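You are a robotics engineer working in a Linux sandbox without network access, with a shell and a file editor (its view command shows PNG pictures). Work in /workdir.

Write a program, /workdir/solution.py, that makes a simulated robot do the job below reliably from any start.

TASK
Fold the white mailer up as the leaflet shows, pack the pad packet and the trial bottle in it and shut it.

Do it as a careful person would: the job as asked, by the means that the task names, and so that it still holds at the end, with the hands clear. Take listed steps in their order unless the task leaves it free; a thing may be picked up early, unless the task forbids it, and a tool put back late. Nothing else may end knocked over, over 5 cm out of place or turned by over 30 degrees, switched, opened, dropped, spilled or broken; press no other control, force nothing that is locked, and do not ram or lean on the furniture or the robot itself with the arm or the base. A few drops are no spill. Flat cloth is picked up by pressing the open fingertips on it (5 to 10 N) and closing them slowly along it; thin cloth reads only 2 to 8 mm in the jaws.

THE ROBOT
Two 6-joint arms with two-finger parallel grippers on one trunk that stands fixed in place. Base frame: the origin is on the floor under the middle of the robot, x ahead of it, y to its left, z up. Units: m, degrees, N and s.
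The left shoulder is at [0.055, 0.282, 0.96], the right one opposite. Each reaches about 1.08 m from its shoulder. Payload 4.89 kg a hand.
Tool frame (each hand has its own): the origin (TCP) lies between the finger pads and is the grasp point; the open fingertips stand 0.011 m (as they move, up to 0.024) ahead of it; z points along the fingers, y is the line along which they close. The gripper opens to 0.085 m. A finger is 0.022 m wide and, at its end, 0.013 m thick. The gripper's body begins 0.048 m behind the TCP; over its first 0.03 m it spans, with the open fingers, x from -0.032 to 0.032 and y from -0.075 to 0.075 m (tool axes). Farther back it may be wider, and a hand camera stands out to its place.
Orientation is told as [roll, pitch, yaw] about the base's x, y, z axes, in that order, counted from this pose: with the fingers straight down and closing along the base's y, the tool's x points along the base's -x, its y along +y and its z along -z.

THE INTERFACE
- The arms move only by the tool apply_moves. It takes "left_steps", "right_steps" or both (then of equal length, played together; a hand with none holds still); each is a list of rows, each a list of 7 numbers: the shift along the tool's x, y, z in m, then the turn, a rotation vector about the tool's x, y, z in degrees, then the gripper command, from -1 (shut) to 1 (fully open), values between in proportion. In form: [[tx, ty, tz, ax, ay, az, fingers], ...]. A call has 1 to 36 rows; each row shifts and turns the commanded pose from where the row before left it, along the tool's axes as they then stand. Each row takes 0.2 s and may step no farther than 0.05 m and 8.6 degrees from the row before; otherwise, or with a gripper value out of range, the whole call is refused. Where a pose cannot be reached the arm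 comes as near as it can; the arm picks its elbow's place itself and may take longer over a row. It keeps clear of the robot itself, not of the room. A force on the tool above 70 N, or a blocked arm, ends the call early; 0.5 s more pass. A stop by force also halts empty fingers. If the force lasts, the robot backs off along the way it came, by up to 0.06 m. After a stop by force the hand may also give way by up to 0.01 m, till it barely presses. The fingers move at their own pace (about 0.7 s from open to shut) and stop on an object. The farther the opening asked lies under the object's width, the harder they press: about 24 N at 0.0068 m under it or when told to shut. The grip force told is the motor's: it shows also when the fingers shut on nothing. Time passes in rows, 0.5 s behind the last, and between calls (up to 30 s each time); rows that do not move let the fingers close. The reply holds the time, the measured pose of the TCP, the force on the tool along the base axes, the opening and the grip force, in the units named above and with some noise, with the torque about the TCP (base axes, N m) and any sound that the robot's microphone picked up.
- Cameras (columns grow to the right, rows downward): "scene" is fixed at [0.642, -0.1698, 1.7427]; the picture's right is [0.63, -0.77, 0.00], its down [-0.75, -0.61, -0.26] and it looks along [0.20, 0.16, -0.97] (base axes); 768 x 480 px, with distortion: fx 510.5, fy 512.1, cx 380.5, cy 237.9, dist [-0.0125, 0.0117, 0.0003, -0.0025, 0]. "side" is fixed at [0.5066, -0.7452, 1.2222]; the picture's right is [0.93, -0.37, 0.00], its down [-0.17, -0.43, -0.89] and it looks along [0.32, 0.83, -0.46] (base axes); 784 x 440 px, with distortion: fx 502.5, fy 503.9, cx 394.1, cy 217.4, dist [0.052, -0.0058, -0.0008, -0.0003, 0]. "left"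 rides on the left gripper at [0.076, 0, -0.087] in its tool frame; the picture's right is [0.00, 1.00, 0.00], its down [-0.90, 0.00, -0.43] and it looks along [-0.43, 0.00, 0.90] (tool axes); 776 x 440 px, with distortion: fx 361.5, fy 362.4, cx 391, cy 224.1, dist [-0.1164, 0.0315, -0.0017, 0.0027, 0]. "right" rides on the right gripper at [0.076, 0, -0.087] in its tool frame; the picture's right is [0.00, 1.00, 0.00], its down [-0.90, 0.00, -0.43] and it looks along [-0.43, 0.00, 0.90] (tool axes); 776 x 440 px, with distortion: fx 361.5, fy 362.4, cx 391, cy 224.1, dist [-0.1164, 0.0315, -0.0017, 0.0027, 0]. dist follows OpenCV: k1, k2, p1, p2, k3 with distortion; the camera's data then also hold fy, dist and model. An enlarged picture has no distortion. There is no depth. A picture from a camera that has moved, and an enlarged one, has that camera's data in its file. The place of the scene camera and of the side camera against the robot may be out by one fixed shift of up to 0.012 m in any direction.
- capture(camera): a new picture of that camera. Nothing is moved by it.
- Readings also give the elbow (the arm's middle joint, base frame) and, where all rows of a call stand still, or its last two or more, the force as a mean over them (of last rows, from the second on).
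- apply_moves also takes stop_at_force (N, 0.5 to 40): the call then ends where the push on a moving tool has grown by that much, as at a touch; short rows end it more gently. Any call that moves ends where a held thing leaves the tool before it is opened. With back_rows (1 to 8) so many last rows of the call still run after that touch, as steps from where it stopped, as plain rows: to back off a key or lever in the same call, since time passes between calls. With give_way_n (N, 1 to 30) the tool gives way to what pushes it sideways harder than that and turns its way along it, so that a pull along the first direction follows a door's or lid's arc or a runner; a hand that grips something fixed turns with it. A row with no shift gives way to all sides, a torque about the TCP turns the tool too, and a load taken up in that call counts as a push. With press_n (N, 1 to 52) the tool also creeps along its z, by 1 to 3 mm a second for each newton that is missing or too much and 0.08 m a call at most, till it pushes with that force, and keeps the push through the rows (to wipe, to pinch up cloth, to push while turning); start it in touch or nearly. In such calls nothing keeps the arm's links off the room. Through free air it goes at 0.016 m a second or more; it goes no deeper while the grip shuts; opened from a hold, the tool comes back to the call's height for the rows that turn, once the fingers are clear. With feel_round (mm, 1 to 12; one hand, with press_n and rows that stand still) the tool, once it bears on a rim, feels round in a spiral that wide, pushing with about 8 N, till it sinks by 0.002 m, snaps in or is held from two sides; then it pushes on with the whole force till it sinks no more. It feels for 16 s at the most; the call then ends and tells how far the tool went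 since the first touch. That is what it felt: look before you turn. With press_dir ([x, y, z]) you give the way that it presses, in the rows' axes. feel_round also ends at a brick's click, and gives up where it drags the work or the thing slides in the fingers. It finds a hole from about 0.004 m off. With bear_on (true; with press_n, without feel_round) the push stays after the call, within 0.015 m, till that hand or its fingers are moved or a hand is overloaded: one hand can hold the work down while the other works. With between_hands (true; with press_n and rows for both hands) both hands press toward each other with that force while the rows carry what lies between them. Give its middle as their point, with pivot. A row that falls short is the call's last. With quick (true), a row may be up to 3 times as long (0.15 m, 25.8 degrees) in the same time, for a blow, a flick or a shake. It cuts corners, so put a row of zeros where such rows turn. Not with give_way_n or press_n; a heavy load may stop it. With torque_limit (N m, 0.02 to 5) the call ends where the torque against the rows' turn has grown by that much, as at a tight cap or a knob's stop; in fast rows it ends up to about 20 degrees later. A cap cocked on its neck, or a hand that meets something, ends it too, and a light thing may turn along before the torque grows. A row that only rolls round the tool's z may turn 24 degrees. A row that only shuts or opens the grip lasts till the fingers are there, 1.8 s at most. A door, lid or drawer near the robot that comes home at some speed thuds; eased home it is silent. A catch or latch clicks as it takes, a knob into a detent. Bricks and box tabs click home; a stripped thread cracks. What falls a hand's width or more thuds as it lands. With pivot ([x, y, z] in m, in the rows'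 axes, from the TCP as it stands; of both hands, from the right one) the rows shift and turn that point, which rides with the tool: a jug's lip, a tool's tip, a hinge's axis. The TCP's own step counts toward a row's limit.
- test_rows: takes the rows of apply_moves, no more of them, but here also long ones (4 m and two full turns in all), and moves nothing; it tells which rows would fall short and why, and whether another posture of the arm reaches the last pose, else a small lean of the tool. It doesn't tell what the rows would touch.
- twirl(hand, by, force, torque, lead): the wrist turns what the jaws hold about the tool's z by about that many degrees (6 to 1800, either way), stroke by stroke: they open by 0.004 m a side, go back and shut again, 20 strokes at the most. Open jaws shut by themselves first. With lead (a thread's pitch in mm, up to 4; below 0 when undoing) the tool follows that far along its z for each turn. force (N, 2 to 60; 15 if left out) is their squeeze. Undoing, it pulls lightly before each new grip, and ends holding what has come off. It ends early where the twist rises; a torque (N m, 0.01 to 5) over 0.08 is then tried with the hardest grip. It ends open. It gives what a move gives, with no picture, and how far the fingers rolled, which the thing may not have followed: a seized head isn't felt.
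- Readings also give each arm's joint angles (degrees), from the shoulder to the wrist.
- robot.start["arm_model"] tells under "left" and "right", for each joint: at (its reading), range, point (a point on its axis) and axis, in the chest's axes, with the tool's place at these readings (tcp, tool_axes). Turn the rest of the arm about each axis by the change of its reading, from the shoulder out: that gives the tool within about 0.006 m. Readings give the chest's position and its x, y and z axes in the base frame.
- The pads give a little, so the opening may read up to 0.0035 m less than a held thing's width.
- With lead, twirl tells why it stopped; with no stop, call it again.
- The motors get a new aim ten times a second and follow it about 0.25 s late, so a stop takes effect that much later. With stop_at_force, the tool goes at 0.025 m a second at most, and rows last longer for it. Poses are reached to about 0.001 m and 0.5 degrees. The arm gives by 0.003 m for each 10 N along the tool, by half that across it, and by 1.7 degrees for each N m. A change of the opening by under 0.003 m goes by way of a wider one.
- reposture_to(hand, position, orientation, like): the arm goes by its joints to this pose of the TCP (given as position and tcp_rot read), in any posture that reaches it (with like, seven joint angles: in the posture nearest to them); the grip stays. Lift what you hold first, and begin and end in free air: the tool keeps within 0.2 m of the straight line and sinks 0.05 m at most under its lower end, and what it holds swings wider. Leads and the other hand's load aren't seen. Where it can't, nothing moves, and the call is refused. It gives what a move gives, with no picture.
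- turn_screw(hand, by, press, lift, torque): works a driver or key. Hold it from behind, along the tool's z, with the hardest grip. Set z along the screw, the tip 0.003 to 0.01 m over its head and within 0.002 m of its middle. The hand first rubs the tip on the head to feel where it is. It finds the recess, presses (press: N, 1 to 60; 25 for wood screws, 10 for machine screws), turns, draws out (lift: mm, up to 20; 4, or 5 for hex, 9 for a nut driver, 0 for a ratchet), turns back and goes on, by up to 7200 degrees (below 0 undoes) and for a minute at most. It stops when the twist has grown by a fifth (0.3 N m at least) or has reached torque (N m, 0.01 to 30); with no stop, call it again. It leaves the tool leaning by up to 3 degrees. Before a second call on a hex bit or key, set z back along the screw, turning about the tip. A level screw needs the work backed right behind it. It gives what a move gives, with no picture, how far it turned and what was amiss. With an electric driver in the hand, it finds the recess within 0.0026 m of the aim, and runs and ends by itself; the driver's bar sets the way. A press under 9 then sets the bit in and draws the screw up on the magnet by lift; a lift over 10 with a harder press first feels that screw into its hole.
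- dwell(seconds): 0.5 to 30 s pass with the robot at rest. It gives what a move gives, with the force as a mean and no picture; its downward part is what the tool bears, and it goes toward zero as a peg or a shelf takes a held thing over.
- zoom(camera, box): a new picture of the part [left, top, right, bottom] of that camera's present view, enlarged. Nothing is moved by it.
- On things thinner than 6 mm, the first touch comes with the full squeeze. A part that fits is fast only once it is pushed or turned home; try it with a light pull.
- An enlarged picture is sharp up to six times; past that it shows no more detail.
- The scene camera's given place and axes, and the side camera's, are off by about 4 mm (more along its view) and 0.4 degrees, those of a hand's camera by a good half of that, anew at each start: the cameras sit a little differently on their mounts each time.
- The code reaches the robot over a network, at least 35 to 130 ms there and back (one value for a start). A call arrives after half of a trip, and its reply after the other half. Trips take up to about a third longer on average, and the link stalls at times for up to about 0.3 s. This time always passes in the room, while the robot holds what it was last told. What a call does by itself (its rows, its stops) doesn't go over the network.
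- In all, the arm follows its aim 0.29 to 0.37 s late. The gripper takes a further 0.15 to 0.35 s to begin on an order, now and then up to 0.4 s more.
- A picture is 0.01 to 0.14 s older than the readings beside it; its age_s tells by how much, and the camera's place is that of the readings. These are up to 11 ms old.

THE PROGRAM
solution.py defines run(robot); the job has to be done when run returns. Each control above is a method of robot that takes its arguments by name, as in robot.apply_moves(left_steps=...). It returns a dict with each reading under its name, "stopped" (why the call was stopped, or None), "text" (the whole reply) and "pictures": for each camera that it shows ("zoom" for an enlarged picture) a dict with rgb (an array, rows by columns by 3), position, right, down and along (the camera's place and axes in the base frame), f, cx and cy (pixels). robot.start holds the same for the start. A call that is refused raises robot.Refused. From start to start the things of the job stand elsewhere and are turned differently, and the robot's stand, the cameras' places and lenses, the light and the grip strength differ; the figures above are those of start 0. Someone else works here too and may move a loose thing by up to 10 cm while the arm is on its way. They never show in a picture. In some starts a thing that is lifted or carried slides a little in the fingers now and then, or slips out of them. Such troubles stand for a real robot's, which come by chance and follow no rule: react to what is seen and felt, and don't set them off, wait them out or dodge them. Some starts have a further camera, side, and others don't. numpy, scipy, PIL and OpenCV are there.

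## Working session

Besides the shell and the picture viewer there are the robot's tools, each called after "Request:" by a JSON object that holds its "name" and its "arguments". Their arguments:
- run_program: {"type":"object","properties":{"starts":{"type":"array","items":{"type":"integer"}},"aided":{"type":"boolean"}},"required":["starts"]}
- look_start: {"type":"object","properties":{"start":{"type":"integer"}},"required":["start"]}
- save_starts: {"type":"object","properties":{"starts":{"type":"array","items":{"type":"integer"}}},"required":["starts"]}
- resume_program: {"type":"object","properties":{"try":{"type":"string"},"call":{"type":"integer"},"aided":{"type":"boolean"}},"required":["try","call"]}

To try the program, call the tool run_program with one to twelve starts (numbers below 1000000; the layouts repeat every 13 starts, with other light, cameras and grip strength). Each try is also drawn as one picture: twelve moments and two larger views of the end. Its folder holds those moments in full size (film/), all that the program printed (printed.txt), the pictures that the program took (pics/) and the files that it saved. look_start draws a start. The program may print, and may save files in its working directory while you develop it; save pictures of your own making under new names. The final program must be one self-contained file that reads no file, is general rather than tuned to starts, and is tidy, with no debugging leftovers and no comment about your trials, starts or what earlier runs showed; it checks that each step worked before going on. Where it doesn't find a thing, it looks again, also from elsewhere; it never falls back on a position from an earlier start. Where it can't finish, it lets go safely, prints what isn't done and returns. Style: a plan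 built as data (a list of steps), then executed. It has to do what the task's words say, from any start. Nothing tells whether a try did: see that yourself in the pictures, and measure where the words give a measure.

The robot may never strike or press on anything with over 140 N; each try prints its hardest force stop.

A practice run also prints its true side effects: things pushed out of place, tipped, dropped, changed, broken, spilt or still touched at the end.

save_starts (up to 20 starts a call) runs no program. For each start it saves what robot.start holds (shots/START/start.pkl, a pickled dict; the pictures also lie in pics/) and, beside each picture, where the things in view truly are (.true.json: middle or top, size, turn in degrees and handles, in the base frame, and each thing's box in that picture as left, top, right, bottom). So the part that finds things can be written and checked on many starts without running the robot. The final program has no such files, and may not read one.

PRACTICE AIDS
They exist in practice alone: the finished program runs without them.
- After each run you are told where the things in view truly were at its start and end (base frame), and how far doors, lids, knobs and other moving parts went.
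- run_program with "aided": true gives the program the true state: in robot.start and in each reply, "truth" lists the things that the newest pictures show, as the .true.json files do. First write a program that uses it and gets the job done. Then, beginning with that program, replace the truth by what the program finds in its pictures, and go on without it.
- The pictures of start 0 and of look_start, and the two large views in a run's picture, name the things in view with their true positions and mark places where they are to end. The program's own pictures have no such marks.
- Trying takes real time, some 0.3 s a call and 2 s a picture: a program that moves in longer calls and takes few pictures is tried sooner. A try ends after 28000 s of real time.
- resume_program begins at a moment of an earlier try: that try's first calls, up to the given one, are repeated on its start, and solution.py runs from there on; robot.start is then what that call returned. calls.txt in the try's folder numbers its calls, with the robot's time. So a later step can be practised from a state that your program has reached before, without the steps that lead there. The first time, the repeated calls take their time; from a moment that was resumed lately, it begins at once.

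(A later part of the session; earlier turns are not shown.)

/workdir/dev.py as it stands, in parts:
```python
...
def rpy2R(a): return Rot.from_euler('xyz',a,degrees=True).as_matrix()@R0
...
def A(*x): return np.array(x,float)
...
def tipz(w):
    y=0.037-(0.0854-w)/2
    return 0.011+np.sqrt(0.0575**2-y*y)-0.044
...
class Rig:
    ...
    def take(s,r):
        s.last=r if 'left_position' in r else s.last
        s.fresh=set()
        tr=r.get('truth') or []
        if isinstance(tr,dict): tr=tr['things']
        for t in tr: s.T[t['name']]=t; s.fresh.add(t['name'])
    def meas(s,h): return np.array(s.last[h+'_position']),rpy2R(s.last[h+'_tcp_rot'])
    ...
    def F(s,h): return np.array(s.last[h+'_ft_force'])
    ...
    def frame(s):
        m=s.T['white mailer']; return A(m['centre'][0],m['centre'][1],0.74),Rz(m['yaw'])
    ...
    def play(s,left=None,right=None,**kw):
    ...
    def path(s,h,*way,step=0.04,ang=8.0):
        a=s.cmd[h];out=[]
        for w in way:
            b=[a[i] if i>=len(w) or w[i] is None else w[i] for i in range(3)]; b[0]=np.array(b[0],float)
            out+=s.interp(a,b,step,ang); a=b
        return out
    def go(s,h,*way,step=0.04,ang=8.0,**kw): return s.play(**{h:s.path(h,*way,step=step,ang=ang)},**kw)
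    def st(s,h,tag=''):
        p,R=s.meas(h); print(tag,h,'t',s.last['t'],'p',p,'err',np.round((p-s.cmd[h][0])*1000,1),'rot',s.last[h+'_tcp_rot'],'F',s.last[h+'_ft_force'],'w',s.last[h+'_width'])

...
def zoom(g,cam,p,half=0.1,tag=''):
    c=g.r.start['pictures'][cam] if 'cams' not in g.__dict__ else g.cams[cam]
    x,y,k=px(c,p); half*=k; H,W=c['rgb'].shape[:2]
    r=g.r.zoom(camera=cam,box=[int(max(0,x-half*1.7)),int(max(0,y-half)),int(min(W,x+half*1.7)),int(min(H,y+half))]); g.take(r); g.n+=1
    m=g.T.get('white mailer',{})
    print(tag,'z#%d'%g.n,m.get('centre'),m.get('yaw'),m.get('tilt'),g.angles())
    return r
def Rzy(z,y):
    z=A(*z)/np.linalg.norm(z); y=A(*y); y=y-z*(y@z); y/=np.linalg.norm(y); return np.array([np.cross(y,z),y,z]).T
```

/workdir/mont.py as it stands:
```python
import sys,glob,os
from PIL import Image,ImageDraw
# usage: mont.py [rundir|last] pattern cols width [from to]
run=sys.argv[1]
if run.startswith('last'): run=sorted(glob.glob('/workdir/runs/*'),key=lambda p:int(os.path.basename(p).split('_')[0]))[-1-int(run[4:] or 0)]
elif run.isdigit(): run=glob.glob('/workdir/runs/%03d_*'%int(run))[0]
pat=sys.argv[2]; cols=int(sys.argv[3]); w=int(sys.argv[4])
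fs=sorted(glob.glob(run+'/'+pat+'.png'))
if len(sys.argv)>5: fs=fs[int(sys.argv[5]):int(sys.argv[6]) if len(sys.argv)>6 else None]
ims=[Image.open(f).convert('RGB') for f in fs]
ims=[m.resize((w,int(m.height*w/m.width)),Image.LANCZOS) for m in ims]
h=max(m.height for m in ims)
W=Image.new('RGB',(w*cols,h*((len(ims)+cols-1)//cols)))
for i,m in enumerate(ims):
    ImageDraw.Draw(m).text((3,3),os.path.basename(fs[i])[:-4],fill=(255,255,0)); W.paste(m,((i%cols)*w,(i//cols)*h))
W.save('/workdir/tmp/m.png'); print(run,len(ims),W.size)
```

```bash
cd /workdir; python3 mont.py last 'pics/*zoom' 2 784
```

```text
/workdir/runs/005_start4 6 (1568, 1329)
```

View /workdir/tmp/m.png

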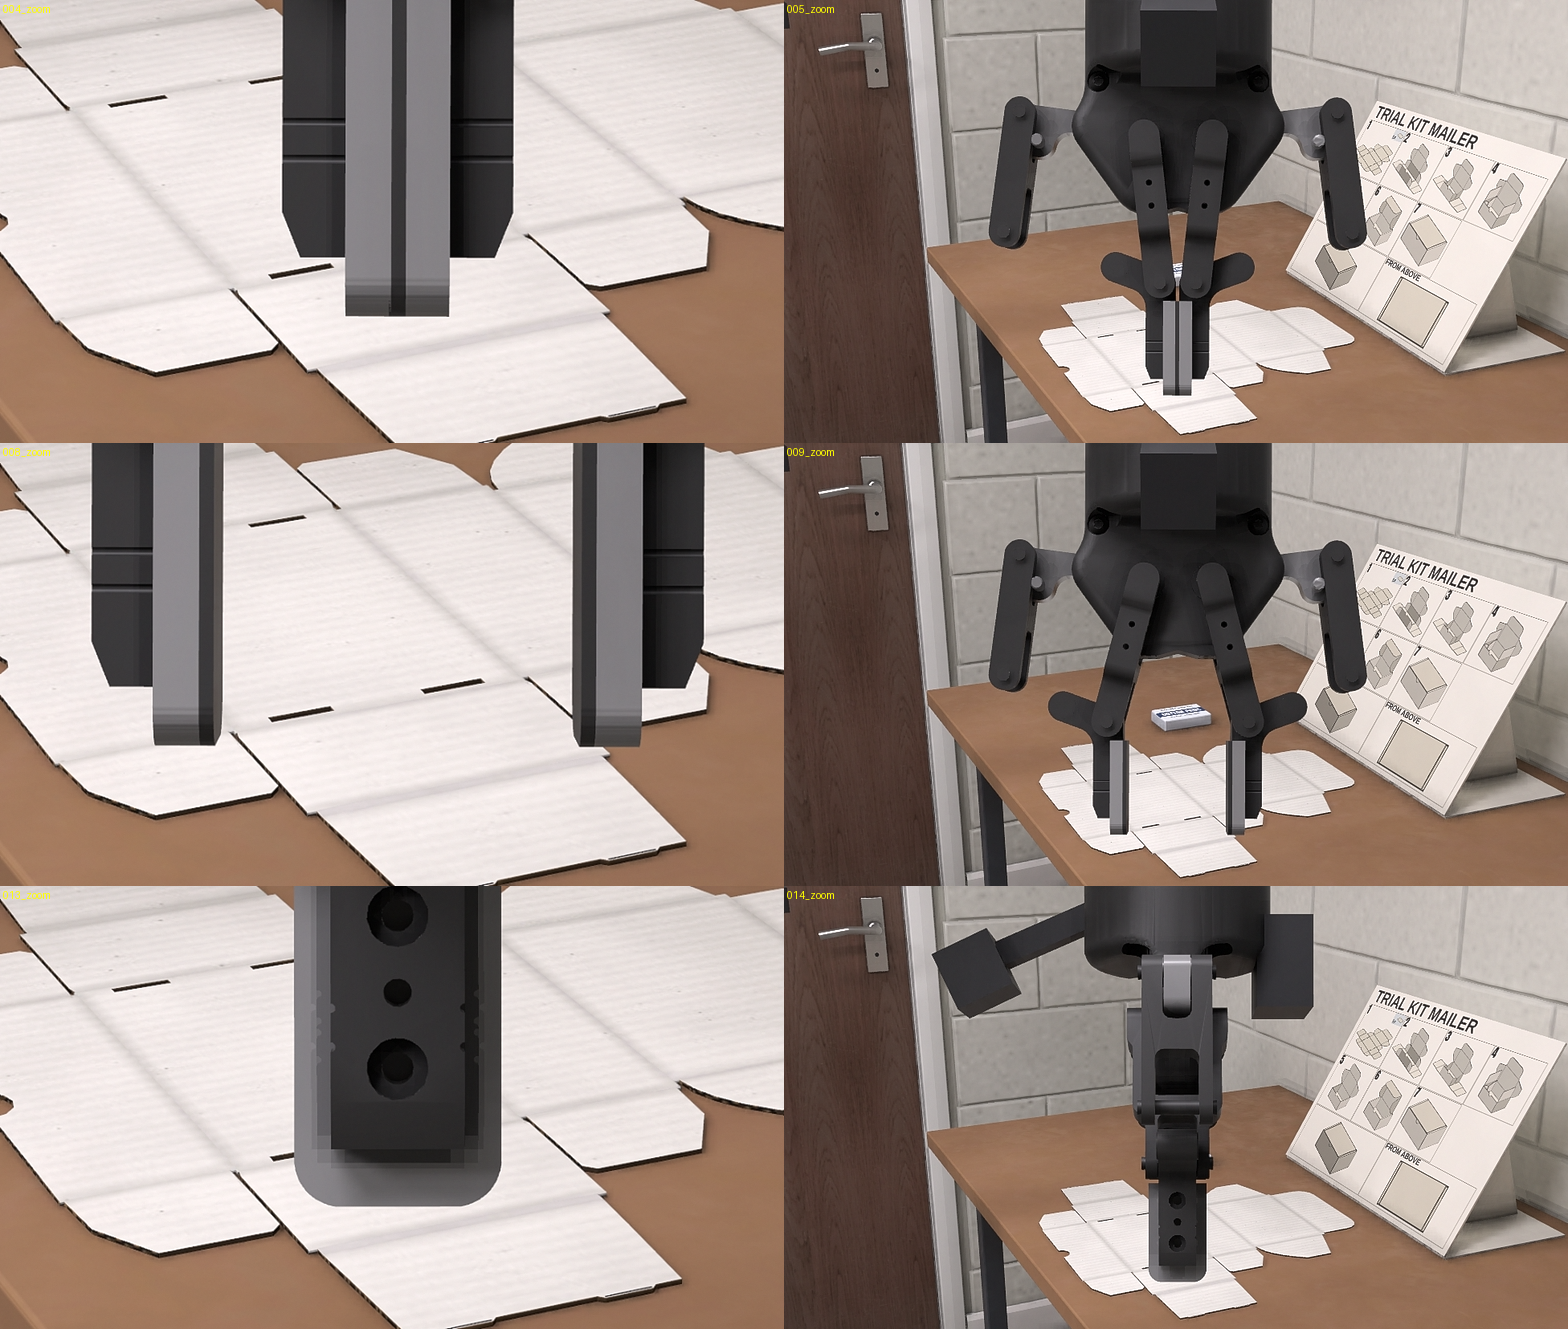

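```bash
cd /workdir
sed -i 's/known=(/known=("mean force",/' dev.py
cat > solution.py <<'EOF'
import sys; sys.path.insert(0,'/workdir')
from dev import *
def run(robot):
    g=Rig(robot)
    o,M=g.frame()
    W=lambda u,v,z: o+M@A(u,v,z)
    g.go('left',(A(0.75,0.3,0.9),rpy2R([0,0,0]),0.06),(W(-0.03,0,0.03),rpy2R([0,0,-2])))
    g.go('left',(W(-0.03,0,0.005),),step=0.004,stop_at_force=3)
    g.go('left',(g.cmd['left'][0]-A(0,0,0.006),),); g.st('left')
    w=0.04
    def pose(u,z,tilt):
        # inner lower corner of the outer finger at (u,z)
        t=np.radians(tilt); R=M@Rzy((-np.sin(t),0,-np.cos(t)),(-1,0,0))
        return [W(u,0,z)-R@A(0,-w/2,tipz(w)),R,w]
    def where():
        p,R=g.meas('right'); q=M.T@(p+R@A(0,-w/2,tipz(w))-o); print('   corner',np.round(q*1000,1),'F',np.round(M.T@g.F('right'),1),'w',g.last['right_width']); return q
    g.go('right',pose(0.226,0.1,4),pose(0.226,0.008,4))
    g.go('right',pose(0.226,-0.004,4),step=0.003,stop_at_force=2); q=where()
    z0=q[2]
    g.go('right',pose(0.226,z0,4)); where()
    for u in(0.22,0.218,0.217,0.216,0.215):
        g.go('right',pose(u,z0,4),step=0.002); where()
    zoom(g,'side',W(0.21,0,0.02),0.05)
    L=0.131
    for zs in(np.linspace(0,0.004,5),np.linspace(0.004,0.012,5),np.linspace(0.012,0.025,6)):
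        g.play(right=[pose(0.215-L+np.sqrt(L*L-z*z),z0+z,4+z*1000) for z in zs]); where()
        zoom(g,'side',W(0.21,0,0.02),0.05)
EOF
```

```text
(no output)
```

Request:
{"name": "run_program", "arguments": {"starts": [4], "aided": true}}

```text
start 4: the program ran to its end; ended at 24 s after 18 calls; force stops 0; side effects: mailer is still touched; picture: runs/006_start4/film.png
truly, at the start (base frame, m): white mailer middle [0.749, 0.106, 0.741], turned -92.0 degrees; pad packet middle [0.916, 0.352, 0.749], turned -1.0 degrees; white mailer inside top [0.753, 0.106, 0.742], turned -92.0 degrees; trial bottle middle [0.661, -0.228, 0.75], turned -73.0 degrees; white mailer right front ear middle [0.662, 0.002, 0.741], turned to -0.0 degrees (shut 90.0, open 0.0); white mailer right inner wall middle [0.743, -0.08, 0.741], turned to 0.0 degrees (shut 90.0, open 0.0); white mailer right wall top middle [0.744, -0.046, 0.741], turned to 0.0 degrees (shut 90.0, open 0.0); white mailer right outer wall middle [0.745, -0.012, 0.741], turned to -0.0 degrees (shut 90.0, open 0.0); white mailer front wall middle [0.664, 0.109, 0.741], turned to 0.0 degrees (shut 90.0, open 0.0); white mailer right back ear middle [0.829, -0.003, 0.741], turned to 0.0 degrees (shut 90.0, open 0.0)
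truly, at the end (base frame, m): white mailer middle [0.749, 0.107, 0.741], turned -92.0 degrees; pad packet middle [0.916, 0.352, 0.749], turned -1.0 degrees; white mailer inside top [0.753, 0.107, 0.742], turned -92.0 degrees; trial bottle middle [0.661, -0.228, 0.75], turned -73.0 degrees; white mailer right inner wall middle [0.743, -0.079, 0.741], turned to -0.0 degrees (shut 90.0, open 0.0); white mailer right wall top middle [0.744, -0.046, 0.741], turned to -0.0 degrees (shut 90.0, open 0.0); white mailer left outer wall middle [0.753, 0.225, 0.741], turned to 0.0 degrees (shut 90.0, open 0.0); white mailer front wall middle [0.664, 0.109, 0.741], turned to 0.0 degrees (shut 90.0, open 0.0); white mailer back wall middle [0.835, 0.104, 0.741], turned to -0.0 degrees (shut 90.0, open 0.0); white mailer right outer wall middle [0.745, -0.011, 0.741], turned to 0.0 degrees (shut 90.0, open 0.0); white mailer left front ear middle [0.668, 0.216, 0.741], turned to 0.0 degrees (shut 90.0, open 0.0); white mailer left back ear middle [0.836, 0.211, 0.741], turned to 0.0 degrees (shut 90.0, open 0.0); white mailer left wall top middle [0.754, 0.259, 0.741], turned to -0.0 degrees (shut 90.0, open 0.0); white mailer right front ear middle [0.662, 0.002, 0.741], turned to 0.0 degrees (shut 90.0, open 0.0); white mailer right back ear middle [0.83, -0.003, 0.741], turned to 0.0 degrees (shut 90.0, open 0.0); white mailer left inner wall middle [0.755, 0.293, 0.741], turned to -0.0 degrees (shut 90.0, open 0.0)
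truly, parts that move: white mailer right front ear turns from 90 (shut) to 0 (open) degrees: -0 at the start, -0 to -0 on the way, 0 at the end; white mailer right inner wall turns from 90 (shut) to 0 (open) degrees: 0 at the start, 0 to 0 on the way, -0 at the end; white mailer right wall top turns from 90 (shut) to 0 (open) degrees: 0 at the start, 0 to 0 on the way, -0 at the end; white mailer right outer wall turns from 90 (shut) to 0 (open) degrees: -0 at the start, -0 to -0 on the way, 0 at the end; white mailer front wall turns from 90 (shut) to 0 (open) degrees: 0 at the start, 0 to 0 on the way, 0 at the end; white mailer right back ear turns from 90 (shut) to 0 (open) degrees: 0 at the start, 0 to 0 on the way, 0 at the end; white mailer left outer wall turns from 90 (shut) to 0 (open) degrees: -0 at the start, -0 to -0 on the way, 0 at the end; white mailer back wall turns from 90 (shut) to 0 (open) degrees: -0 at the start, -0 to -0 on the way, -0 at the end
 left t 7.4 p [0.7493 0.1365 0.7603] err [ 0.  -0.1  5.6] rot [-0.1, 0.0, -1.8] F [-2.8, 0.3, 9.5] w 0.0612
   corner [225.3  -0.    0.4] F [-0.3 -0.   1.1] w 0.0405
   corner [2.262e+02 2.000e-01 2.000e-01] F [-0.9 -0.4  2.1] w 0.0405
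   corner [2.204e+02 3.000e-01 2.000e-01] F [ 0.4 -0.7 -0.1] w 0.0405
   corner [218.9   0.8   0.3] F [-0.2 -0.2 -0.5] w 0.0405
   corner [2.179e+02 2.000e-01 1.300e+00] F [0.2 0.4 0. ] w 0.0405
   corner [216.8  -0.3   0.3] F [ 0.5  0.9 -0.2] w 0.0405
   corner [2.16e+02 2.00e-01 4.00e-01] F [-0.6 -0.   0.2] w 0.0405
 z#12 [0.749, 0.107, 0.741] -92.0 0 Bw=-0 Fw=0 LBe=0 LFe=0 Liw=-0 Low=0 Lwt=-0 RBe=0 RFe=0 Riw=-0 Row=0 Rwt=-0
   corner [215.7   0.3   3.6] F [ 0.1 -0.3  0. ] w 0.0405
 z#14 [0.749, 0.107, 0.741] -92.0 0 Bw=-0 Fw=0 LBe=0 LFe=0 Liw=-0 Low=0 Lwt=-0 RBe=0 RFe=0 Riw=-0 Row=0 Rwt=-0
   corner [215.9  -0.6  11.3] F [ 0.9 -0.1  1.1] w 0.0405
 z#16 [0.749, 0.107, 0.741] -92.0 0 Bw=-0 Fw=0 LBe=0 LFe=0 Liw=-0 Low=0 Lwt=-0 RBe=0 RFe=0 Riw=-0 Row=0 Rwt=-0
   corner [213.1  -0.3  24.3] F [-0.1 -0.   0.1] w 0.0405
 z#18 [0.749, 0.107, 0.741] -92.0 0 Bw=-0 Fw=0 LBe=0 LFe=0 Liw=-0 Low=0 Lwt=-0 RBe=0 RFe=0 Riw=-0 Row=0 Rwt=-0
```

```bash
cd /workdir; python3 mont.py last 'pics/*zoom' 2 600
```

```text
/workdir/runs/006_start4 4 (1200, 678)
```

View /workdir/tmp/m.png

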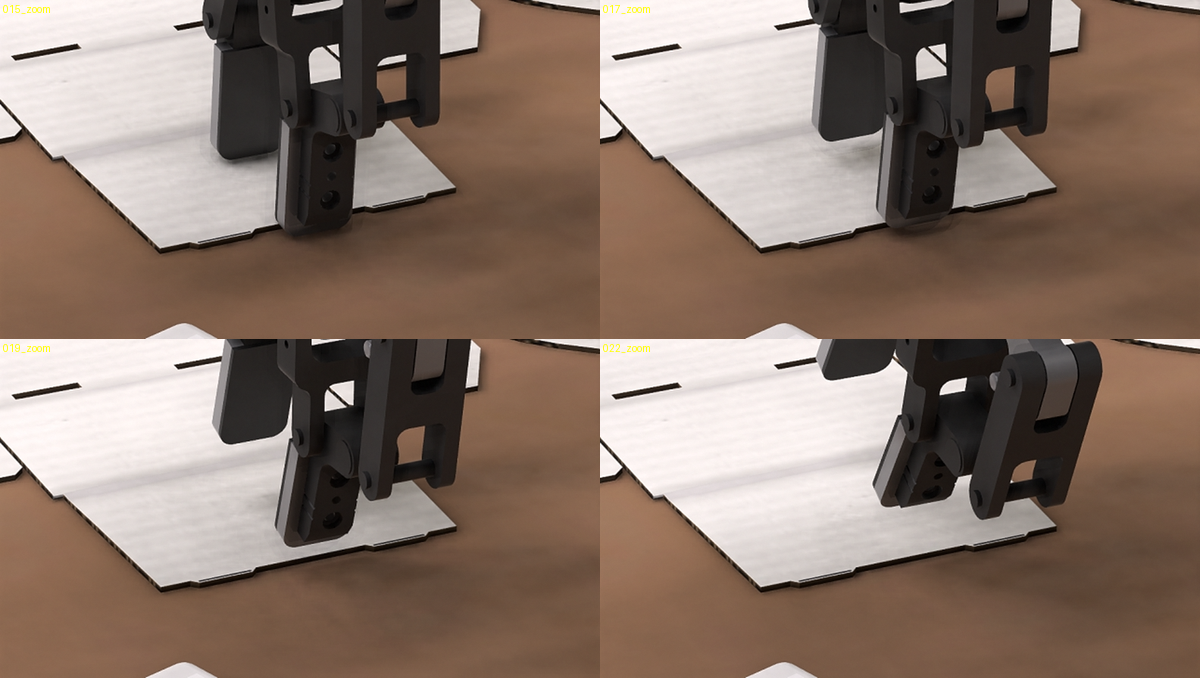

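```bash
cd /workdir; sed -i '1a np.set_printoptions(suppress=True)' dev.py
cat > solution.py <<'EOF'
import sys; sys.path.insert(0,'/workdir')
from dev import *
def run(robot):
    g=Rig(robot)
    o,M=g.frame()
    W=lambda u,v,z: o+M@A(u,v,z)
    g.go('left',(A(0.75,0.3,0.9),rpy2R([0,0,0]),0.06),(W(-0.03,0,0.03),rpy2R([0,0,-2])))
    g.go('left',(W(-0.03,0,0.005),),step=0.004,stop_at_force=3)
    g.go('left',(g.cmd['left'][0]-A(0,0,0.012),),); g.st('left')
    w=0.04
    def pose(u,z,tilt):
        t=np.radians(tilt); R=M@Rzy((-np.sin(t),0,-np.cos(t)),(-1,0,0))
        return [W(u,0,z)-R@A(0,-w/2,tipz(w)),R,w]
    def where():
        p,R=g.meas('right'); q=M.T@(p+R@A(0,-w/2,tipz(w))-o); print('   corner',np.round(q*1000,1),'F',np.round(M.T@g.F('right'),1),'FL',np.round(M.T@g.F('left'),1)); return q
    for pre,slope,tilt in((0.002,0.2,4),(0.003,0.4,4),(0.003,0.4,8),(0.005,0.4,4)):
        o,M=g.frame()
        g.go('right',pose(0.226,0.05,tilt),pose(0.226,0.004,tilt),pose(0.226,-0.001,tilt)); where()
        g.go('right',pose(0.218,-0.001,tilt),step=0.002); where()
        u=0.2172-pre
        g.play(right=[pose(u,-0.001,tilt)]+[pose(u-slope*max(0,z),z,tilt) for z in np.linspace(0,0.012,5)]); where()
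        zoom(g,'side',W(0.21,0,0.02),0.05)
        g.go('right',pose(0.24,0.02,tilt)); zoom(g,'side',W(0.21,0,0.02),0.05)
        if g.T['white mailer right outer wall']['now']>2: break
EOF
```

```text
(no output)
```

Request:
{"name": "run_program", "arguments": {"starts": [4], "aided": true}}

```text
start 4: the program ran to its end; ended at 35 s after 27 calls; force stops 0; side effects: mailer is still touched; picture: runs/007_start4/film.png
truly, at the start (base frame, m): white mailer middle [0.749, 0.106, 0.741], turned -92.0 degrees; pad packet middle [0.916, 0.352, 0.749], turned -1.0 degrees; white mailer inside top [0.753, 0.106, 0.742], turned -92.0 degrees; trial bottle middle [0.661, -0.228, 0.75], turned -73.0 degrees; white mailer right front ear middle [0.662, 0.002, 0.741], turned to -0.0 degrees (shut 90.0, open 0.0); white mailer right inner wall middle [0.743, -0.08, 0.741], turned to 0.0 degrees (shut 90.0, open 0.0); white mailer right wall top middle [0.744, -0.046, 0.741], turned to 0.0 degrees (shut 90.0, open 0.0); white mailer right outer wall middle [0.745, -0.012, 0.741], turned to -0.0 degrees (shut 90.0, open 0.0); white mailer front wall middle [0.664, 0.109, 0.741], turned to 0.0 degrees (shut 90.0, open 0.0); white mailer right back ear middle [0.829, -0.003, 0.741], turned to 0.0 degrees (shut 90.0, open 0.0)
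truly, at the end (base frame, m): white mailer middle [0.749, 0.106, 0.741], turned -92.0 degrees; pad packet middle [0.916, 0.352, 0.749], turned -1.0 degrees; white mailer inside top [0.753, 0.106, 0.742], turned -92.0 degrees; trial bottle middle [0.661, -0.228, 0.75], turned -73.0 degrees; white mailer right inner wall middle [0.743, -0.08, 0.741], turned to 0.0 degrees (shut 90.0, open 0.0); white mailer right wall top middle [0.745, -0.046, 0.741], turned to -0.0 degrees (shut 90.0, open 0.0); white mailer left outer wall middle [0.753, 0.224, 0.741], turned to 0.0 degrees (shut 90.0, open 0.0); white mailer front wall middle [0.664, 0.109, 0.741], turned to 0.0 degrees (shut 90.0, open 0.0); white mailer back wall middle [0.835, 0.103, 0.741], turned to 0.0 degrees (shut 90.0, open 0.0); white mailer right outer wall middle [0.746, -0.012, 0.741], turned to 0.0 degrees (shut 90.0, open 0.0); white mailer left front ear middle [0.669, 0.216, 0.741], turned to 0.0 degrees (shut 90.0, open 0.0); white mailer left back ear middle [0.837, 0.21, 0.741], turned to 0.0 degrees (shut 90.0, open 0.0); white mailer left wall top middle [0.754, 0.258, 0.741], turned to -0.0 degrees (shut 90.0, open 0.0); white mailer right front ear middle [0.662, 0.002, 0.741], turned to 0.0 degrees (shut 90.0, open 0.0); white mailer right back ear middle [0.83, -0.004, 0.741], turned to 0.0 degrees (shut 90.0, open 0.0); white mailer left inner wall middle [0.755, 0.292, 0.741], turned to -0.0 degrees (shut 90.0, open 0.0)
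truly, parts that move: white mailer right front ear turns from 90 (shut) to 0 (open) degrees: -0 at the start, -0 to -0 on the way, 0 at the end; white mailer right inner wall turns from 90 (shut) to 0 (open) degrees: 0 at the start, 0 to 0 on the way, 0 at the end; white mailer right wall top turns from 90 (shut) to 0 (open) degrees: 0 at the start, 0 to 0 on the way, -0 at the end; white mailer right outer wall turns from 90 (shut) to 0 (open) degrees: -0 at the start, -0 to -0 on the way, 0 at the end; white mailer front wall turns from 90 (shut) to 0 (open) degrees: 0 at the start, 0 to 0 on the way, 0 at the end; white mailer right back ear turns from 90 (shut) to 0 (open) degrees: 0 at the start, 0 to 0 on the way, 0 at the end; white mailer left outer wall turns from 90 (shut) to 0 (open) degrees: -0 at the start, -0 to -0 on the way, 0 at the end; white mailer back wall turns from 90 (shut) to 0 (open) degrees: -0 at the start, -0 to -0 on the way, 0 at the end
 left t 8.1 p [0.7498 0.136  0.7599] err [-0.1 -0.6 11.2] rot [0.1, -0.4, -1.8] F [-4.4, 1.7, 22.6] w 0.0618
   corner [225.5   0.5   0.4] F [-0.3  0.5  0.2] FL [-2.3 -3.9 22.7]
   corner [217.5  -0.3   0.2] F [ 0.1 -0.3  0.7] FL [-1.5 -4.  22. ]
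   corner [212.1  -0.3  12.6] F [0.2 0.6 0.6] FL [-1.9 -3.6 21.1]
 z#7 [0.749, 0.106, 0.741] -92.0 0 Bw=0 Fw=0 LBe=0 LFe=0 Liw=-0 Low=0 Lwt=-0 RBe=0 RFe=0 Riw=-0 Row=0 Rwt=-0
 z#9 [0.749, 0.106, 0.741] -92.0 0 Bw=0 Fw=0 LBe=0 LFe=0 Liw=-0 Low=0 Lwt=-0 RBe=0 RFe=0 Riw=-0 Row=0 Rwt=-0
   corner [225.1   0.8   0.2] F [0.8 0.6 1.8] FL [-1.3 -3.3 22.2]
   corner [218.3   0.8   0.2] F [1.4 0.5 2.5] FL [-1.5 -3.4 22. ]
   corner [210.1  -1.1  12.4] F [-0.   0.7 -0.5] FL [-2.5 -2.1 22.8]
 z#13 [0.749, 0.106, 0.741] -92.0 0 Bw=0 Fw=0 LBe=0 LFe=0 Liw=-0 Low=0 Lwt=-0 RBe=0 RFe=0 Riw=-0 Row=0 Rwt=-0
 z#15 [0.749, 0.106, 0.741] -92.0 0 Bw=0 Fw=0 LBe=0 LFe=0 Liw=-0 Low=0 Lwt=-0 RBe=0 RFe=0 Riw=-0 Row=0 Rwt=-0
   corner [225.7   0.9   0.7] F [ 0.2 -0.6  0.2] FL [-2.  -2.9 22.3]
   corner [219.1   0.1   0.8] F [1.9 0.5 3.4] FL [-1.9 -3.1 22.6]
   corner [209.1   0.1  11.6] F [ 0.5 -0.2 -0.6] FL [-1.7 -3.1 22. ]
 z#19 [0.749, 0.106, 0.741] -92.0 0 Bw=0 Fw=0 LBe=0 LFe=0 Liw=-0 Low=0 Lwt=-0 RBe=0 RFe=0 Riw=-0 Row=0 Rwt=-0
 z#21 [0.749, 0.106, 0.741] -92.0 0 Bw=0 Fw=0 LBe=0 LFe=0 Liw=-0 Low=0 Lwt=-0 RBe=0 RFe=0 Riw=-0 Row=0 Rwt=-0
   corner [224.5  -0.2   0.2] F [ 0.  -1.2  4.1] FL [-1.6 -2.8 21.6]
   corner [217.   -0.8   0.1] F [0.8 1.4 1.5] FL [-1.1 -1.9 22. ]
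   corner [207.5  -0.   12.8] F [ 0.4  0.4 -0.4] FL [-2.1 -4.1 22.8]
 z#25 [0.749, 0.106, 0.741] -92.0 0 Bw=0 Fw=0 LBe=0 LFe=0 Liw=-0 Low=0 Lwt=-0 RBe=0 RFe=0 Riw=0 Row=0 Rwt=-0
 z#27 [0.749, 0.106, 0.741] -92.0 0 Bw=0 Fw=0 LBe=0 LFe=0 Liw=-0 Low=0 Lwt=-0 RBe=0 RFe=0 Riw=0 Row=0 Rwt=-0
```

```bash
cd /workdir; cat > solution.py <<'EOF'
import sys; sys.path.insert(0,'/workdir')
from dev import *
def run(robot):
    g=Rig(robot)
    o,M=g.frame()
    W=lambda u,v,z: o+M@A(u,v,z)
    g.go('left',(A(0.75,0.3,0.9),rpy2R([0,0,0]),0.06),(W(-0.03,0,0.03),rpy2R([0,0,-2])))
    g.go('left',(W(-0.03,0,0.005),),step=0.004,stop_at_force=3)
    g.go('left',(g.cmd['left'][0]-A(0,0,0.012),),); g.st('left')
    w=0.04
    def pose(u,z,tilt):
        t=np.radians(tilt); R=M@Rzy((-np.sin(t),0,-np.cos(t)),(-1,0,0))
        return [W(u,0,z)-R@A(0,-w/2,tipz(w)),R,w]
    def where(tag=''):
        p,R=g.meas('right'); q=M.T@(p+R@A(0,-w/2,tipz(w))-o); print(tag,'corner',np.round(q*1000,1),'F',np.round(M.T@g.F('right'),1),'FL',np.round(M.T@g.F('left'),1),g.last['right_width']); return q
    tilt=3.5
    g.go('right',pose(0.226,0.05,tilt),pose(0.226,0.004,tilt),pose(0.226,-0.0015,tilt)); where()
    for u in(0.218,0.216,0.214,0.212,0.21):
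        g.go('right',pose(u,-0.0015,tilt),step=0.002); where(u)
        if (M.T@g.F('right'))[0]>8: break
    zoom(g,'side',W(0.21,0,0.01),0.03)
    for z in(0,0.001,0.002,0.004,0.007,0.012):
        g.go('right',pose(u-0.1*z,z,tilt)); where(z)
        zoom(g,'side',W(0.21,0,0.01),0.03)
EOF
```

```text
(no output)
```

Request:
{"name": "run_program", "arguments": {"starts": [4], "aided": true}}

```text
start 4: the program ran to its end; ended at 24 s after 22 calls; force stops 0; side effects: mailer is still touched; picture: runs/008_start4/film.png
truly, at the start (base frame, m): white mailer middle [0.749, 0.106, 0.741], turned -92.0 degrees; pad packet middle [0.916, 0.352, 0.749], turned -1.0 degrees; white mailer inside top [0.753, 0.106, 0.742], turned -92.0 degrees; trial bottle middle [0.661, -0.228, 0.75], turned -73.0 degrees; white mailer right front ear middle [0.662, 0.002, 0.741], turned to -0.0 degrees (shut 90.0, open 0.0); white mailer right inner wall middle [0.743, -0.08, 0.741], turned to 0.0 degrees (shut 90.0, open 0.0); white mailer right wall top middle [0.744, -0.046, 0.741], turned to 0.0 degrees (shut 90.0, open 0.0); white mailer right outer wall middle [0.745, -0.012, 0.741], turned to -0.0 degrees (shut 90.0, open 0.0); white mailer front wall middle [0.664, 0.109, 0.741], turned to 0.0 degrees (shut 90.0, open 0.0); white mailer right back ear middle [0.829, -0.003, 0.741], turned to 0.0 degrees (shut 90.0, open 0.0)
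truly, at the end (base frame, m): white mailer middle [0.749, 0.106, 0.741], turned -92.0 degrees; pad packet middle [0.916, 0.352, 0.749], turned -1.0 degrees; white mailer inside top [0.753, 0.106, 0.742], turned -92.0 degrees; trial bottle middle [0.661, -0.228, 0.75], turned -73.0 degrees; white mailer right inner wall middle [0.743, -0.08, 0.741], turned to 0.0 degrees (shut 90.0, open 0.0); white mailer right wall top middle [0.744, -0.046, 0.741], turned to -0.0 degrees (shut 90.0, open 0.0); white mailer right outer wall middle [0.745, -0.012, 0.741], turned to 0.0 degrees (shut 90.0, open 0.0); white mailer left outer wall middle [0.753, 0.224, 0.741], turned to 0.0 degrees (shut 90.0, open 0.0); white mailer front wall middle [0.664, 0.109, 0.741], turned to 0.0 degrees (shut 90.0, open 0.0); white mailer back wall middle [0.835, 0.104, 0.741], turned to 0.0 degrees (shut 90.0, open 0.0); white mailer left front ear middle [0.669, 0.216, 0.741], turned to 0.0 degrees (shut 90.0, open 0.0); white mailer left back ear middle [0.836, 0.211, 0.741], turned to 0.0 degrees (shut 90.0, open 0.0); white mailer right front ear middle [0.662, 0.002, 0.741], turned to 0.0 degrees (shut 90.0, open 0.0); white mailer right back ear middle [0.83, -0.003, 0.741], turned to 0.0 degrees (shut 90.0, open 0.0); white mailer left wall top middle [0.754, 0.258, 0.741], turned to -0.0 degrees (shut 90.0, open 0.0); white mailer left inner wall middle [0.755, 0.292, 0.741], turned to -0.0 degrees (shut 90.0, open 0.0)
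truly, parts that move: white mailer right front ear turns from 90 (shut) to 0 (open) degrees: -0 at the start, -0 to -0 on the way, 0 at the end; white mailer right inner wall turns from 90 (shut) to 0 (open) degrees: 0 at the start, 0 to 0 on the way, 0 at the end; white mailer right wall top turns from 90 (shut) to 0 (open) degrees: 0 at the start, 0 to 0 on the way, -0 at the end; white mailer right outer wall turns from 90 (shut) to 0 (open) degrees: -0 at the start, -0 to -0 on the way, 0 at the end; white mailer front wall turns from 90 (shut) to 0 (open) degrees: 0 at the start, 0 to 0 on the way, 0 at the end; white mailer right back ear turns from 90 (shut) to 0 (open) degrees: 0 at the start, 0 to 0 on the way, 0 at the end; white mailer left outer wall turns from 90 (shut) to 0 (open) degrees: -0 at the start, -0 to -0 on the way, 0 at the end; white mailer back wall turns from 90 (shut) to 0 (open) degrees: -0 at the start, -0 to -0 on the way, 0 at the end
 left t 8.1 p [0.7495 0.1358 0.7599] err [-0.2 -0.5 11.2] rot [0.2, -0.4, -1.9] F [-4.4, 1.8, 22.6] w 0.0618
 corner [225.5   1.1   0.2] F [-0.9 -0.2  1.7] FL [-2.3 -3.6 22.6] 0.0399
0.218 corner [217.6  -0.    0.1] F [1.8 0.2 3.1] FL [-1.5 -3.  21.7] 0.0408
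0.216 corner [216.3  -0.2   0.1] F [2.7 0.4 4.5] FL [-1.7 -3.3 21.9] 0.0408
0.214 corner [214.9   0.4   1. ] F [ 4.7 -1.   6.7] FL [-1.1 -2.7 21.8] 0.0408
0.212 corner [213.5   0.5   1.4] F [ 4.  -0.9  6.6] FL [-1.3 -3.1 21.4] 0.0408
0.21 corner [210.6   0.6   1.4] F [ 3.2 -0.7  4.5] FL [-1.7 -2.1 21.4] 0.0408
 z#10 [0.749, 0.106, 0.741] -92.0 0 Bw=0 Fw=0 LBe=0 LFe=0 Liw=-0 Low=0 Lwt=-0 RBe=0 RFe=0 Riw=0 Row=0 Rwt=-0
0 corner [210.1   0.6   1.5] F [1.3 2.2 5. ] FL [-1.3 -2.3 22.8] 0.0405
 z#12 [0.749, 0.106, 0.741] -92.0 0 Bw=0 Fw=0 LBe=0 LFe=0 Liw=-0 Low=0 Lwt=-0 RBe=0 RFe=0 Riw=0 Row=0 Rwt=-0
0.001 corner [209.8   0.6   1.8] F [-0.1 -0.7  2.3] FL [-1.2 -2.9 22.3] 0.0405
 z#14 [0.749, 0.106, 0.741] -92.0 0 Bw=0 Fw=0 LBe=0 LFe=0 Liw=-0 Low=0 Lwt=-0 RBe=0 RFe=0 Riw=0 Row=0 Rwt=-0
0.002 corner [209.7   0.1   2.2] F [-1.  -0.2 -1.2] FL [-1.9 -3.2 22.3] 0.04
 z#16 [0.749, 0.106, 0.741] -92.0 0 Bw=0 Fw=0 LBe=0 LFe=0 Liw=-0 Low=0 Lwt=-0 RBe=0 RFe=0 Riw=0 Row=0 Rwt=-0
0.004 corner [209.6  -0.3   5. ] F [-0.5 -0.4  0. ] FL [-1.9 -3.9 21.8] 0.04
 z#18 [0.749, 0.106, 0.741] -92.0 0 Bw=0 Fw=0 LBe=0 LFe=0 Liw=-0 Low=0 Lwt=-0 RBe=0 RFe=0 Riw=0 Row=0 Rwt=-0
0.007 corner [209.4   0.5   7.3] F [ 0.2 -0.2  0.2] FL [-1.6 -2.4 22.5] 0.04
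 z#20 [0.749, 0.106, 0.741] -92.0 0 Bw=0 Fw=0 LBe=0 LFe=0 Liw=-0 Low=0 Lwt=-0 RBe=0 RFe=0 Riw=0 Row=0 Rwt=-0
0.012 corner [208.4  -0.5  11. ] F [ 0.8 -0.5  0.8] FL [-2.1 -3.  21.6] 0.04
 z#22 [0.749, 0.106, 0.741] -92.0 0 Bw=0 Fw=0 LBe=0 LFe=0 Liw=-0 Low=0 Lwt=-0 RBe=0 RFe=0 Riw=0 Row=0 Rwt=-0
```

```bash
cd /workdir
cat > solution.py <<'EOF'
import sys; sys.path.insert(0,'/workdir')
from dev import *
def run(robot):
    g=Rig(robot)
    o,M=g.frame()
    g.go('left',(A(0.75,0.3,0.9),rpy2R([0,0,0]),0.06))
    sg=-1
    for name,rpy,w,dz,step in(('closed3',[0,0,0],0,0.001,0.005),('closed20',[0,0,0],0,0.008,0.005),('closed8fast',[0,0,0],0,0.003,0.02),('open tiltx',[12,0,0],0.04,0.003,0.005),('tilty',[0,-25,0],0,0.003,0.005),('closed tiltx',[20,0,0],0,0.003,0.005),('open8',[0,0,0],0.07,0.003,0.005)):
        o,M=g.frame()
        g.go('left',(o+A(0,0,0.06),rpy2R(rpy),w),(o+A(0,0,0.034),))
        g.go('left',(o+A(0,0,0.005),),step=0.004,stop_at_force=3)
        g.go('left',(g.cmd['left'][0]-A(0,0,dz),),); F0=g.F('left')
        g.go('left',(g.cmd['left'][0]+A(0,sg*0.05,0),),step=step); F1=g.F('left')
        g.go('left',(g.cmd['left'][0]+A(0,0,0.03),))
        g.take(robot.capture(camera='left'))
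        print(name,F0,F1,np.round((g.frame()[0]-o)*1000),g.T['white mailer']['yaw']); sg=-sg
    # push the left edge, unheld
    for tilt in (0,):
        o,M=g.frame()
        g.go('left',(o+M@A(-0.235,0,0.06),rpy2R([0,0,0]),0),(o+M@A(-0.235,0,0.028),),(o+M@A(-0.235,0,0.0225),))
        g.go('left',(o+M@A(-0.1735,0,0.0225),),step=0.005); g.st('left')
        g.go('left',(g.cmd['left'][0]+A(0,0,0.1),))
        g.take(robot.capture(camera='side'))
        print('push',np.round((g.frame()[0]-o)*1000),g.T['white mailer']['yaw'])
EOF
```

```text
(no output)
```

Request:
{"name": "run_program", "arguments": {"starts": [4], "aided": true}}

```text
start 4: the program ran to its end; ended at 66 s after 47 calls; force stops 0; side effects: none; picture: runs/009_start4/film.png
truly, at the start (base frame, m): white mailer middle [0.749, 0.106, 0.741], turned -92.0 degrees; pad packet middle [0.916, 0.352, 0.749], turned -1.0 degrees; white mailer inside top [0.753, 0.106, 0.742], turned -92.0 degrees; trial bottle middle [0.661, -0.228, 0.75], turned -73.0 degrees; white mailer right front ear middle [0.662, 0.002, 0.741], turned to -0.0 degrees (shut 90.0, open 0.0); white mailer right inner wall middle [0.743, -0.08, 0.741], turned to 0.0 degrees (shut 90.0, open 0.0); white mailer right wall top middle [0.744, -0.046, 0.741], turned to 0.0 degrees (shut 90.0, open 0.0); white mailer right outer wall middle [0.745, -0.012, 0.741], turned to -0.0 degrees (shut 90.0, open 0.0); white mailer front wall middle [0.664, 0.109, 0.741], turned to 0.0 degrees (shut 90.0, open 0.0); white mailer right back ear middle [0.829, -0.003, 0.741], turned to 0.0 degrees (shut 90.0, open 0.0)
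truly, at the end (base frame, m): white mailer middle [0.774, 0.025, 0.741], turned -86.0 degrees; pad packet middle [0.916, 0.352, 0.749], turned -1.0 degrees; white mailer inside top [0.778, 0.026, 0.742], turned -86.0 degrees; trial bottle middle [0.661, -0.228, 0.75], turned -73.0 degrees; white mailer left inner wall middle [0.761, 0.211, 0.741], turned to -0.0 degrees (shut 90.0, open 0.0); white mailer left wall top middle [0.763, 0.177, 0.741], turned to 0.0 degrees (shut 90.0, open 0.0); white mailer left outer wall middle [0.766, 0.143, 0.741], turned to -0.0 degrees (shut 90.0, open 0.0); white mailer left back ear middle [0.85, 0.138, 0.741], turned to 0.4 degrees (shut 90.0, open 0.0); white mailer left front ear middle [0.683, 0.126, 0.741], turned to 0.0 degrees (shut 90.0, open 0.0); white mailer left lid wing middle [0.937, 0.138, 0.741], turned to 0.0 degrees (shut 90.0, open 0.0); white mailer back wall middle [0.859, 0.031, 0.741], turned to -0.0 degrees (shut 90.0, open 0.0); white mailer front wall middle [0.689, 0.02, 0.741], turned to 0.1 degrees (shut 90.0, open 0.0); white mailer lid middle [0.943, 0.037, 0.741], turned to 0.0 degrees (shut 90.0, open 0.0); white mailer right front ear middle [0.697, -0.087, 0.741], turned to 0.0 degrees (shut 90.0, open 0.0); white mailer tuck flap middle [1.024, 0.043, 0.741], turned to 0.0 degrees (shut 90.0, open 0.0); white mailer right wall top middle [0.784, -0.127, 0.741], turned to 0.0 degrees (shut 90.0, open 0.0)
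truly, parts that move: white mailer right front ear turns from 90 (shut) to 0 (open) degrees: -0 at the start, -0 to -0 on the way, 0 at the end; white mailer right inner wall turns from 90 (shut) to 0 (open) degrees: 0 at the start, 0 to 0 on the way, 0 at the end; white mailer right wall top turns from 90 (shut) to 0 (open) degrees: 0 at the start, 0 to 0 on the way, 0 at the end; white mailer right outer wall turns from 90 (shut) to 0 (open) degrees: -0 at the start, -0 to -0 on the way, 0 at the end; white mailer front wall turns from 90 (shut) to 0 (open) degrees: 0 at the start, 0 to 0.1 on the way, 0.1 at the end; white mailer right back ear turns from 90 (shut) to 0 (open) degrees: 0 at the start, 0 to 0.2 on the way, 0.2 at the end; white mailer left inner wall turns from 90 (shut) to 0 (open) degrees: 0 at the start, 0 to 0 on the way, -0 at the end; white mailer left wall top turns from 90 (shut) to 0 (open) degrees: 0 at the start, 0 to 0 on the way, 0 at the end
closed3 [-0.4  0.8  2.9] [-0.4  3.6  9.2] [  3. -27.   0.] -91.0
closed20 [-4.7  1.6 13.6] [ 0.  -5.2 14.6] [ 2. 31.  0.] -92.0
closed8fast [-2.2  1.   6.1] [0.5 2.1 9.8] [  2. -30.   0.] -91.0
open tiltx [ 0.  -0.1  5.6] [-1.4 -3.   6.3] [ 1. 25.  0.] -92.0
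tilty [0.  1.2 5.6] [-0.4  0.   2.5] [  4. -32.   0.] -90.0
closed tiltx [-0.7  0.8  6. ] [-0.1 -2.4  5.4] [ 3. 30.  0.] -91.0
open8 [-0.3 -1.   4.7] [-0.2  1.2  3.3] [  2. -24.   0.] -90.0
 left t 64.7 p [0.766  0.2542 0.7638] err [0.  1.7 1.3] rot [0.1, -0.2, -0.1] F [0.6, 3.1, 5.5] w 0.0001
push [  8. -54.   0.] -86.0
```

```bash
cd /workdir
cat > vis.py <<'EOF'
import numpy as np, cv2, json, pickle, glob
from PIL import Image
def load(f):
    c=json.load(open(f[:-4]+'.json')); c={k:(np.array(v) if isinstance(v,list) else v) for k,v in c.items()}; c['rgb']=np.array(Image.open(f).convert('RGB')); return c
def project(c,P):
    d=P-c['position']; z=d@c['along']; z=np.where(z>1e-3,z,np.nan)
    x=d@c['right']/z; y=d@c['down']/z
    if 'dist' in c:
        k1,k2,p1,p2,k3=c['dist']; r=x*x+y*y; s=1+r*(k1+r*(k2+r*k3))
        x,y=x*s+2*p1*x*y+p2*(r+2*x*x),y*s+p1*(r+2*y*y)+2*p2*x*y
    return np.stack([c['cx']+c['f']*x,c['cy']+c.get('fy',c['f'])*y],-1)
def rect(c,o,eu,ev,w,h,res):
    U,V=np.meshgrid((np.arange(w)-(w-1)/2)*res,((h-1)/2-np.arange(h))*res)
    q=np.nan_to_num(project(c,o+U[...,None]*eu+V[...,None]*ev),nan=-9).astype(np.float32)
    return cv2.remap(c['rgb'],q[...,0],q[...,1],cv2.INTER_LINEAR)
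def truth(i):
    T={}
    for f in glob.glob(f'/workdir/shots/{i}/pics/*.true.json'):
        for t in json.load(open(f))['things']: T[t['name']]=t
    return T
EOF
python3 - <<'EOF'
import sys; sys.path.insert(0,'/workdir')
from vis import *
ims=[]
for i in range(13):
    c=load(f'/workdir/shots/{i}/pics/000_scene.png')
    m=rect(c,np.array([0.9,0,0.74]),np.array([0,-1,0.]),np.array([1,0,0.]),480,300,0.003)
    for x in (0.6,0.7,1.0,1.1): cv2.line(m,(0,int(150-(x-0.9)/0.003)),(480,int(150-(x-0.9)/0.003)),(0,255,0) if x==0.6 else (0,0,255),1)
    cv2.line(m,(240,0),(240,300),(0,255,0),1); cv2.putText(m,str(i),(5,20),0,0.7,(255,255,0),2)
    ims.append(m)
ims+=[ims[0]*0]*3
Image.fromarray(np.vstack([np.hstack(ims[k*4:k*4+4]) for k in range(4)])).save('/workdir/tmp/m1.png')
# pivots in mailer frame
import collections
D=collections.defaultdict(list)
for i in range(13):
    T=truth(i); m=T['white mailer']; o=np.array(m['centre'])
    a=np.radians(m['yaw'])
    pr=[(n,n.replace('left','right')) for n in T if 'left' in n and n.replace('left','right') in T]
    if pr:
        d=sum(np.array(T[r]['centre'])-np.array(T[l]['centre']) for l,r in pr); a=np.arctan2(d[1],d[0])
    else: continue
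    M=np.array([[np.cos(a),np.sin(a),0],[-np.sin(a),np.cos(a),0],[0,0,1]])
    for n,t in T.items():
        if 'pivot' in t:
            s=np.array([-1 if 'left' in n else 1,1,1])
            D[n.replace('left ','').replace('right ','')].append(np.r_[(M@(np.array(t['pivot'])-o)*s)[:2],(M@(np.array(t['centre'])-o)*s)[:2]])
for n,v in D.items(): print(n,len(v),np.round(np.mean(v,0)*1000,1))
c=load('/workdir/runs/002_start0/pics/006_zoom.png')
a=np.radians(-55.2); eu=np.array([np.cos(a),np.sin(a),0]); ev=np.array([-np.sin(a),np.cos(a),0])
m=rect(c,np.array([0.729,-0.036,0.7415])+0.08*ev,eu,ev,1201,1101,0.0004)
for u in range(-220,221,20):
    x=int(600+u/0.4); cv2.line(m,(x,0),(x,1100),(0,90,255) if u%100 else (255,0,0),1); cv2.putText(m,str(u),(x+2,12),0,0.4,(255,255,0),1)
for v in range(-120,301,20):
    y=int(550-(v-80)/0.4); cv2.line(m,(0,y),(1200,y),(0,90,255) if v%100 else (255,0,0),1); cv2.putText(m,str(v),(2,y-2),0,0.4,(255,255,0),1)
Image.fromarray(m).save('/workdir/tmp/m2.png')
EOF
```

```text
white mailer inner wall 16 [1.548e+02 1.000e-01 1.861e+02 1.000e-01]
white mailer wall top 18 [149.9   0.  152.4   0.2]
white mailer front ear 19 [ 83.4 -86.  107.  -83.8]
white mailer outer wall 19 [8.57e+01 1.00e-01 1.18e+02 1.00e-01]
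white mailer back ear 14 [ 83.4  86.1 106.9  83.9]
white mailer front wall 9 [  0.1 -53.4   0.2 -85.2]
white mailer lid wing 11 [ 77.4 169.2 101.5 170.8]
white mailer back wall 6 [-0.1 53.5 -0.1 85.5]
white mailer tuck flap 4 [ -0.3 222.2  -0.3 251.1]
white mailer lid 5 [ 1.000e-01  1.174e+02 -1.000e-01  1.701e+02]
```

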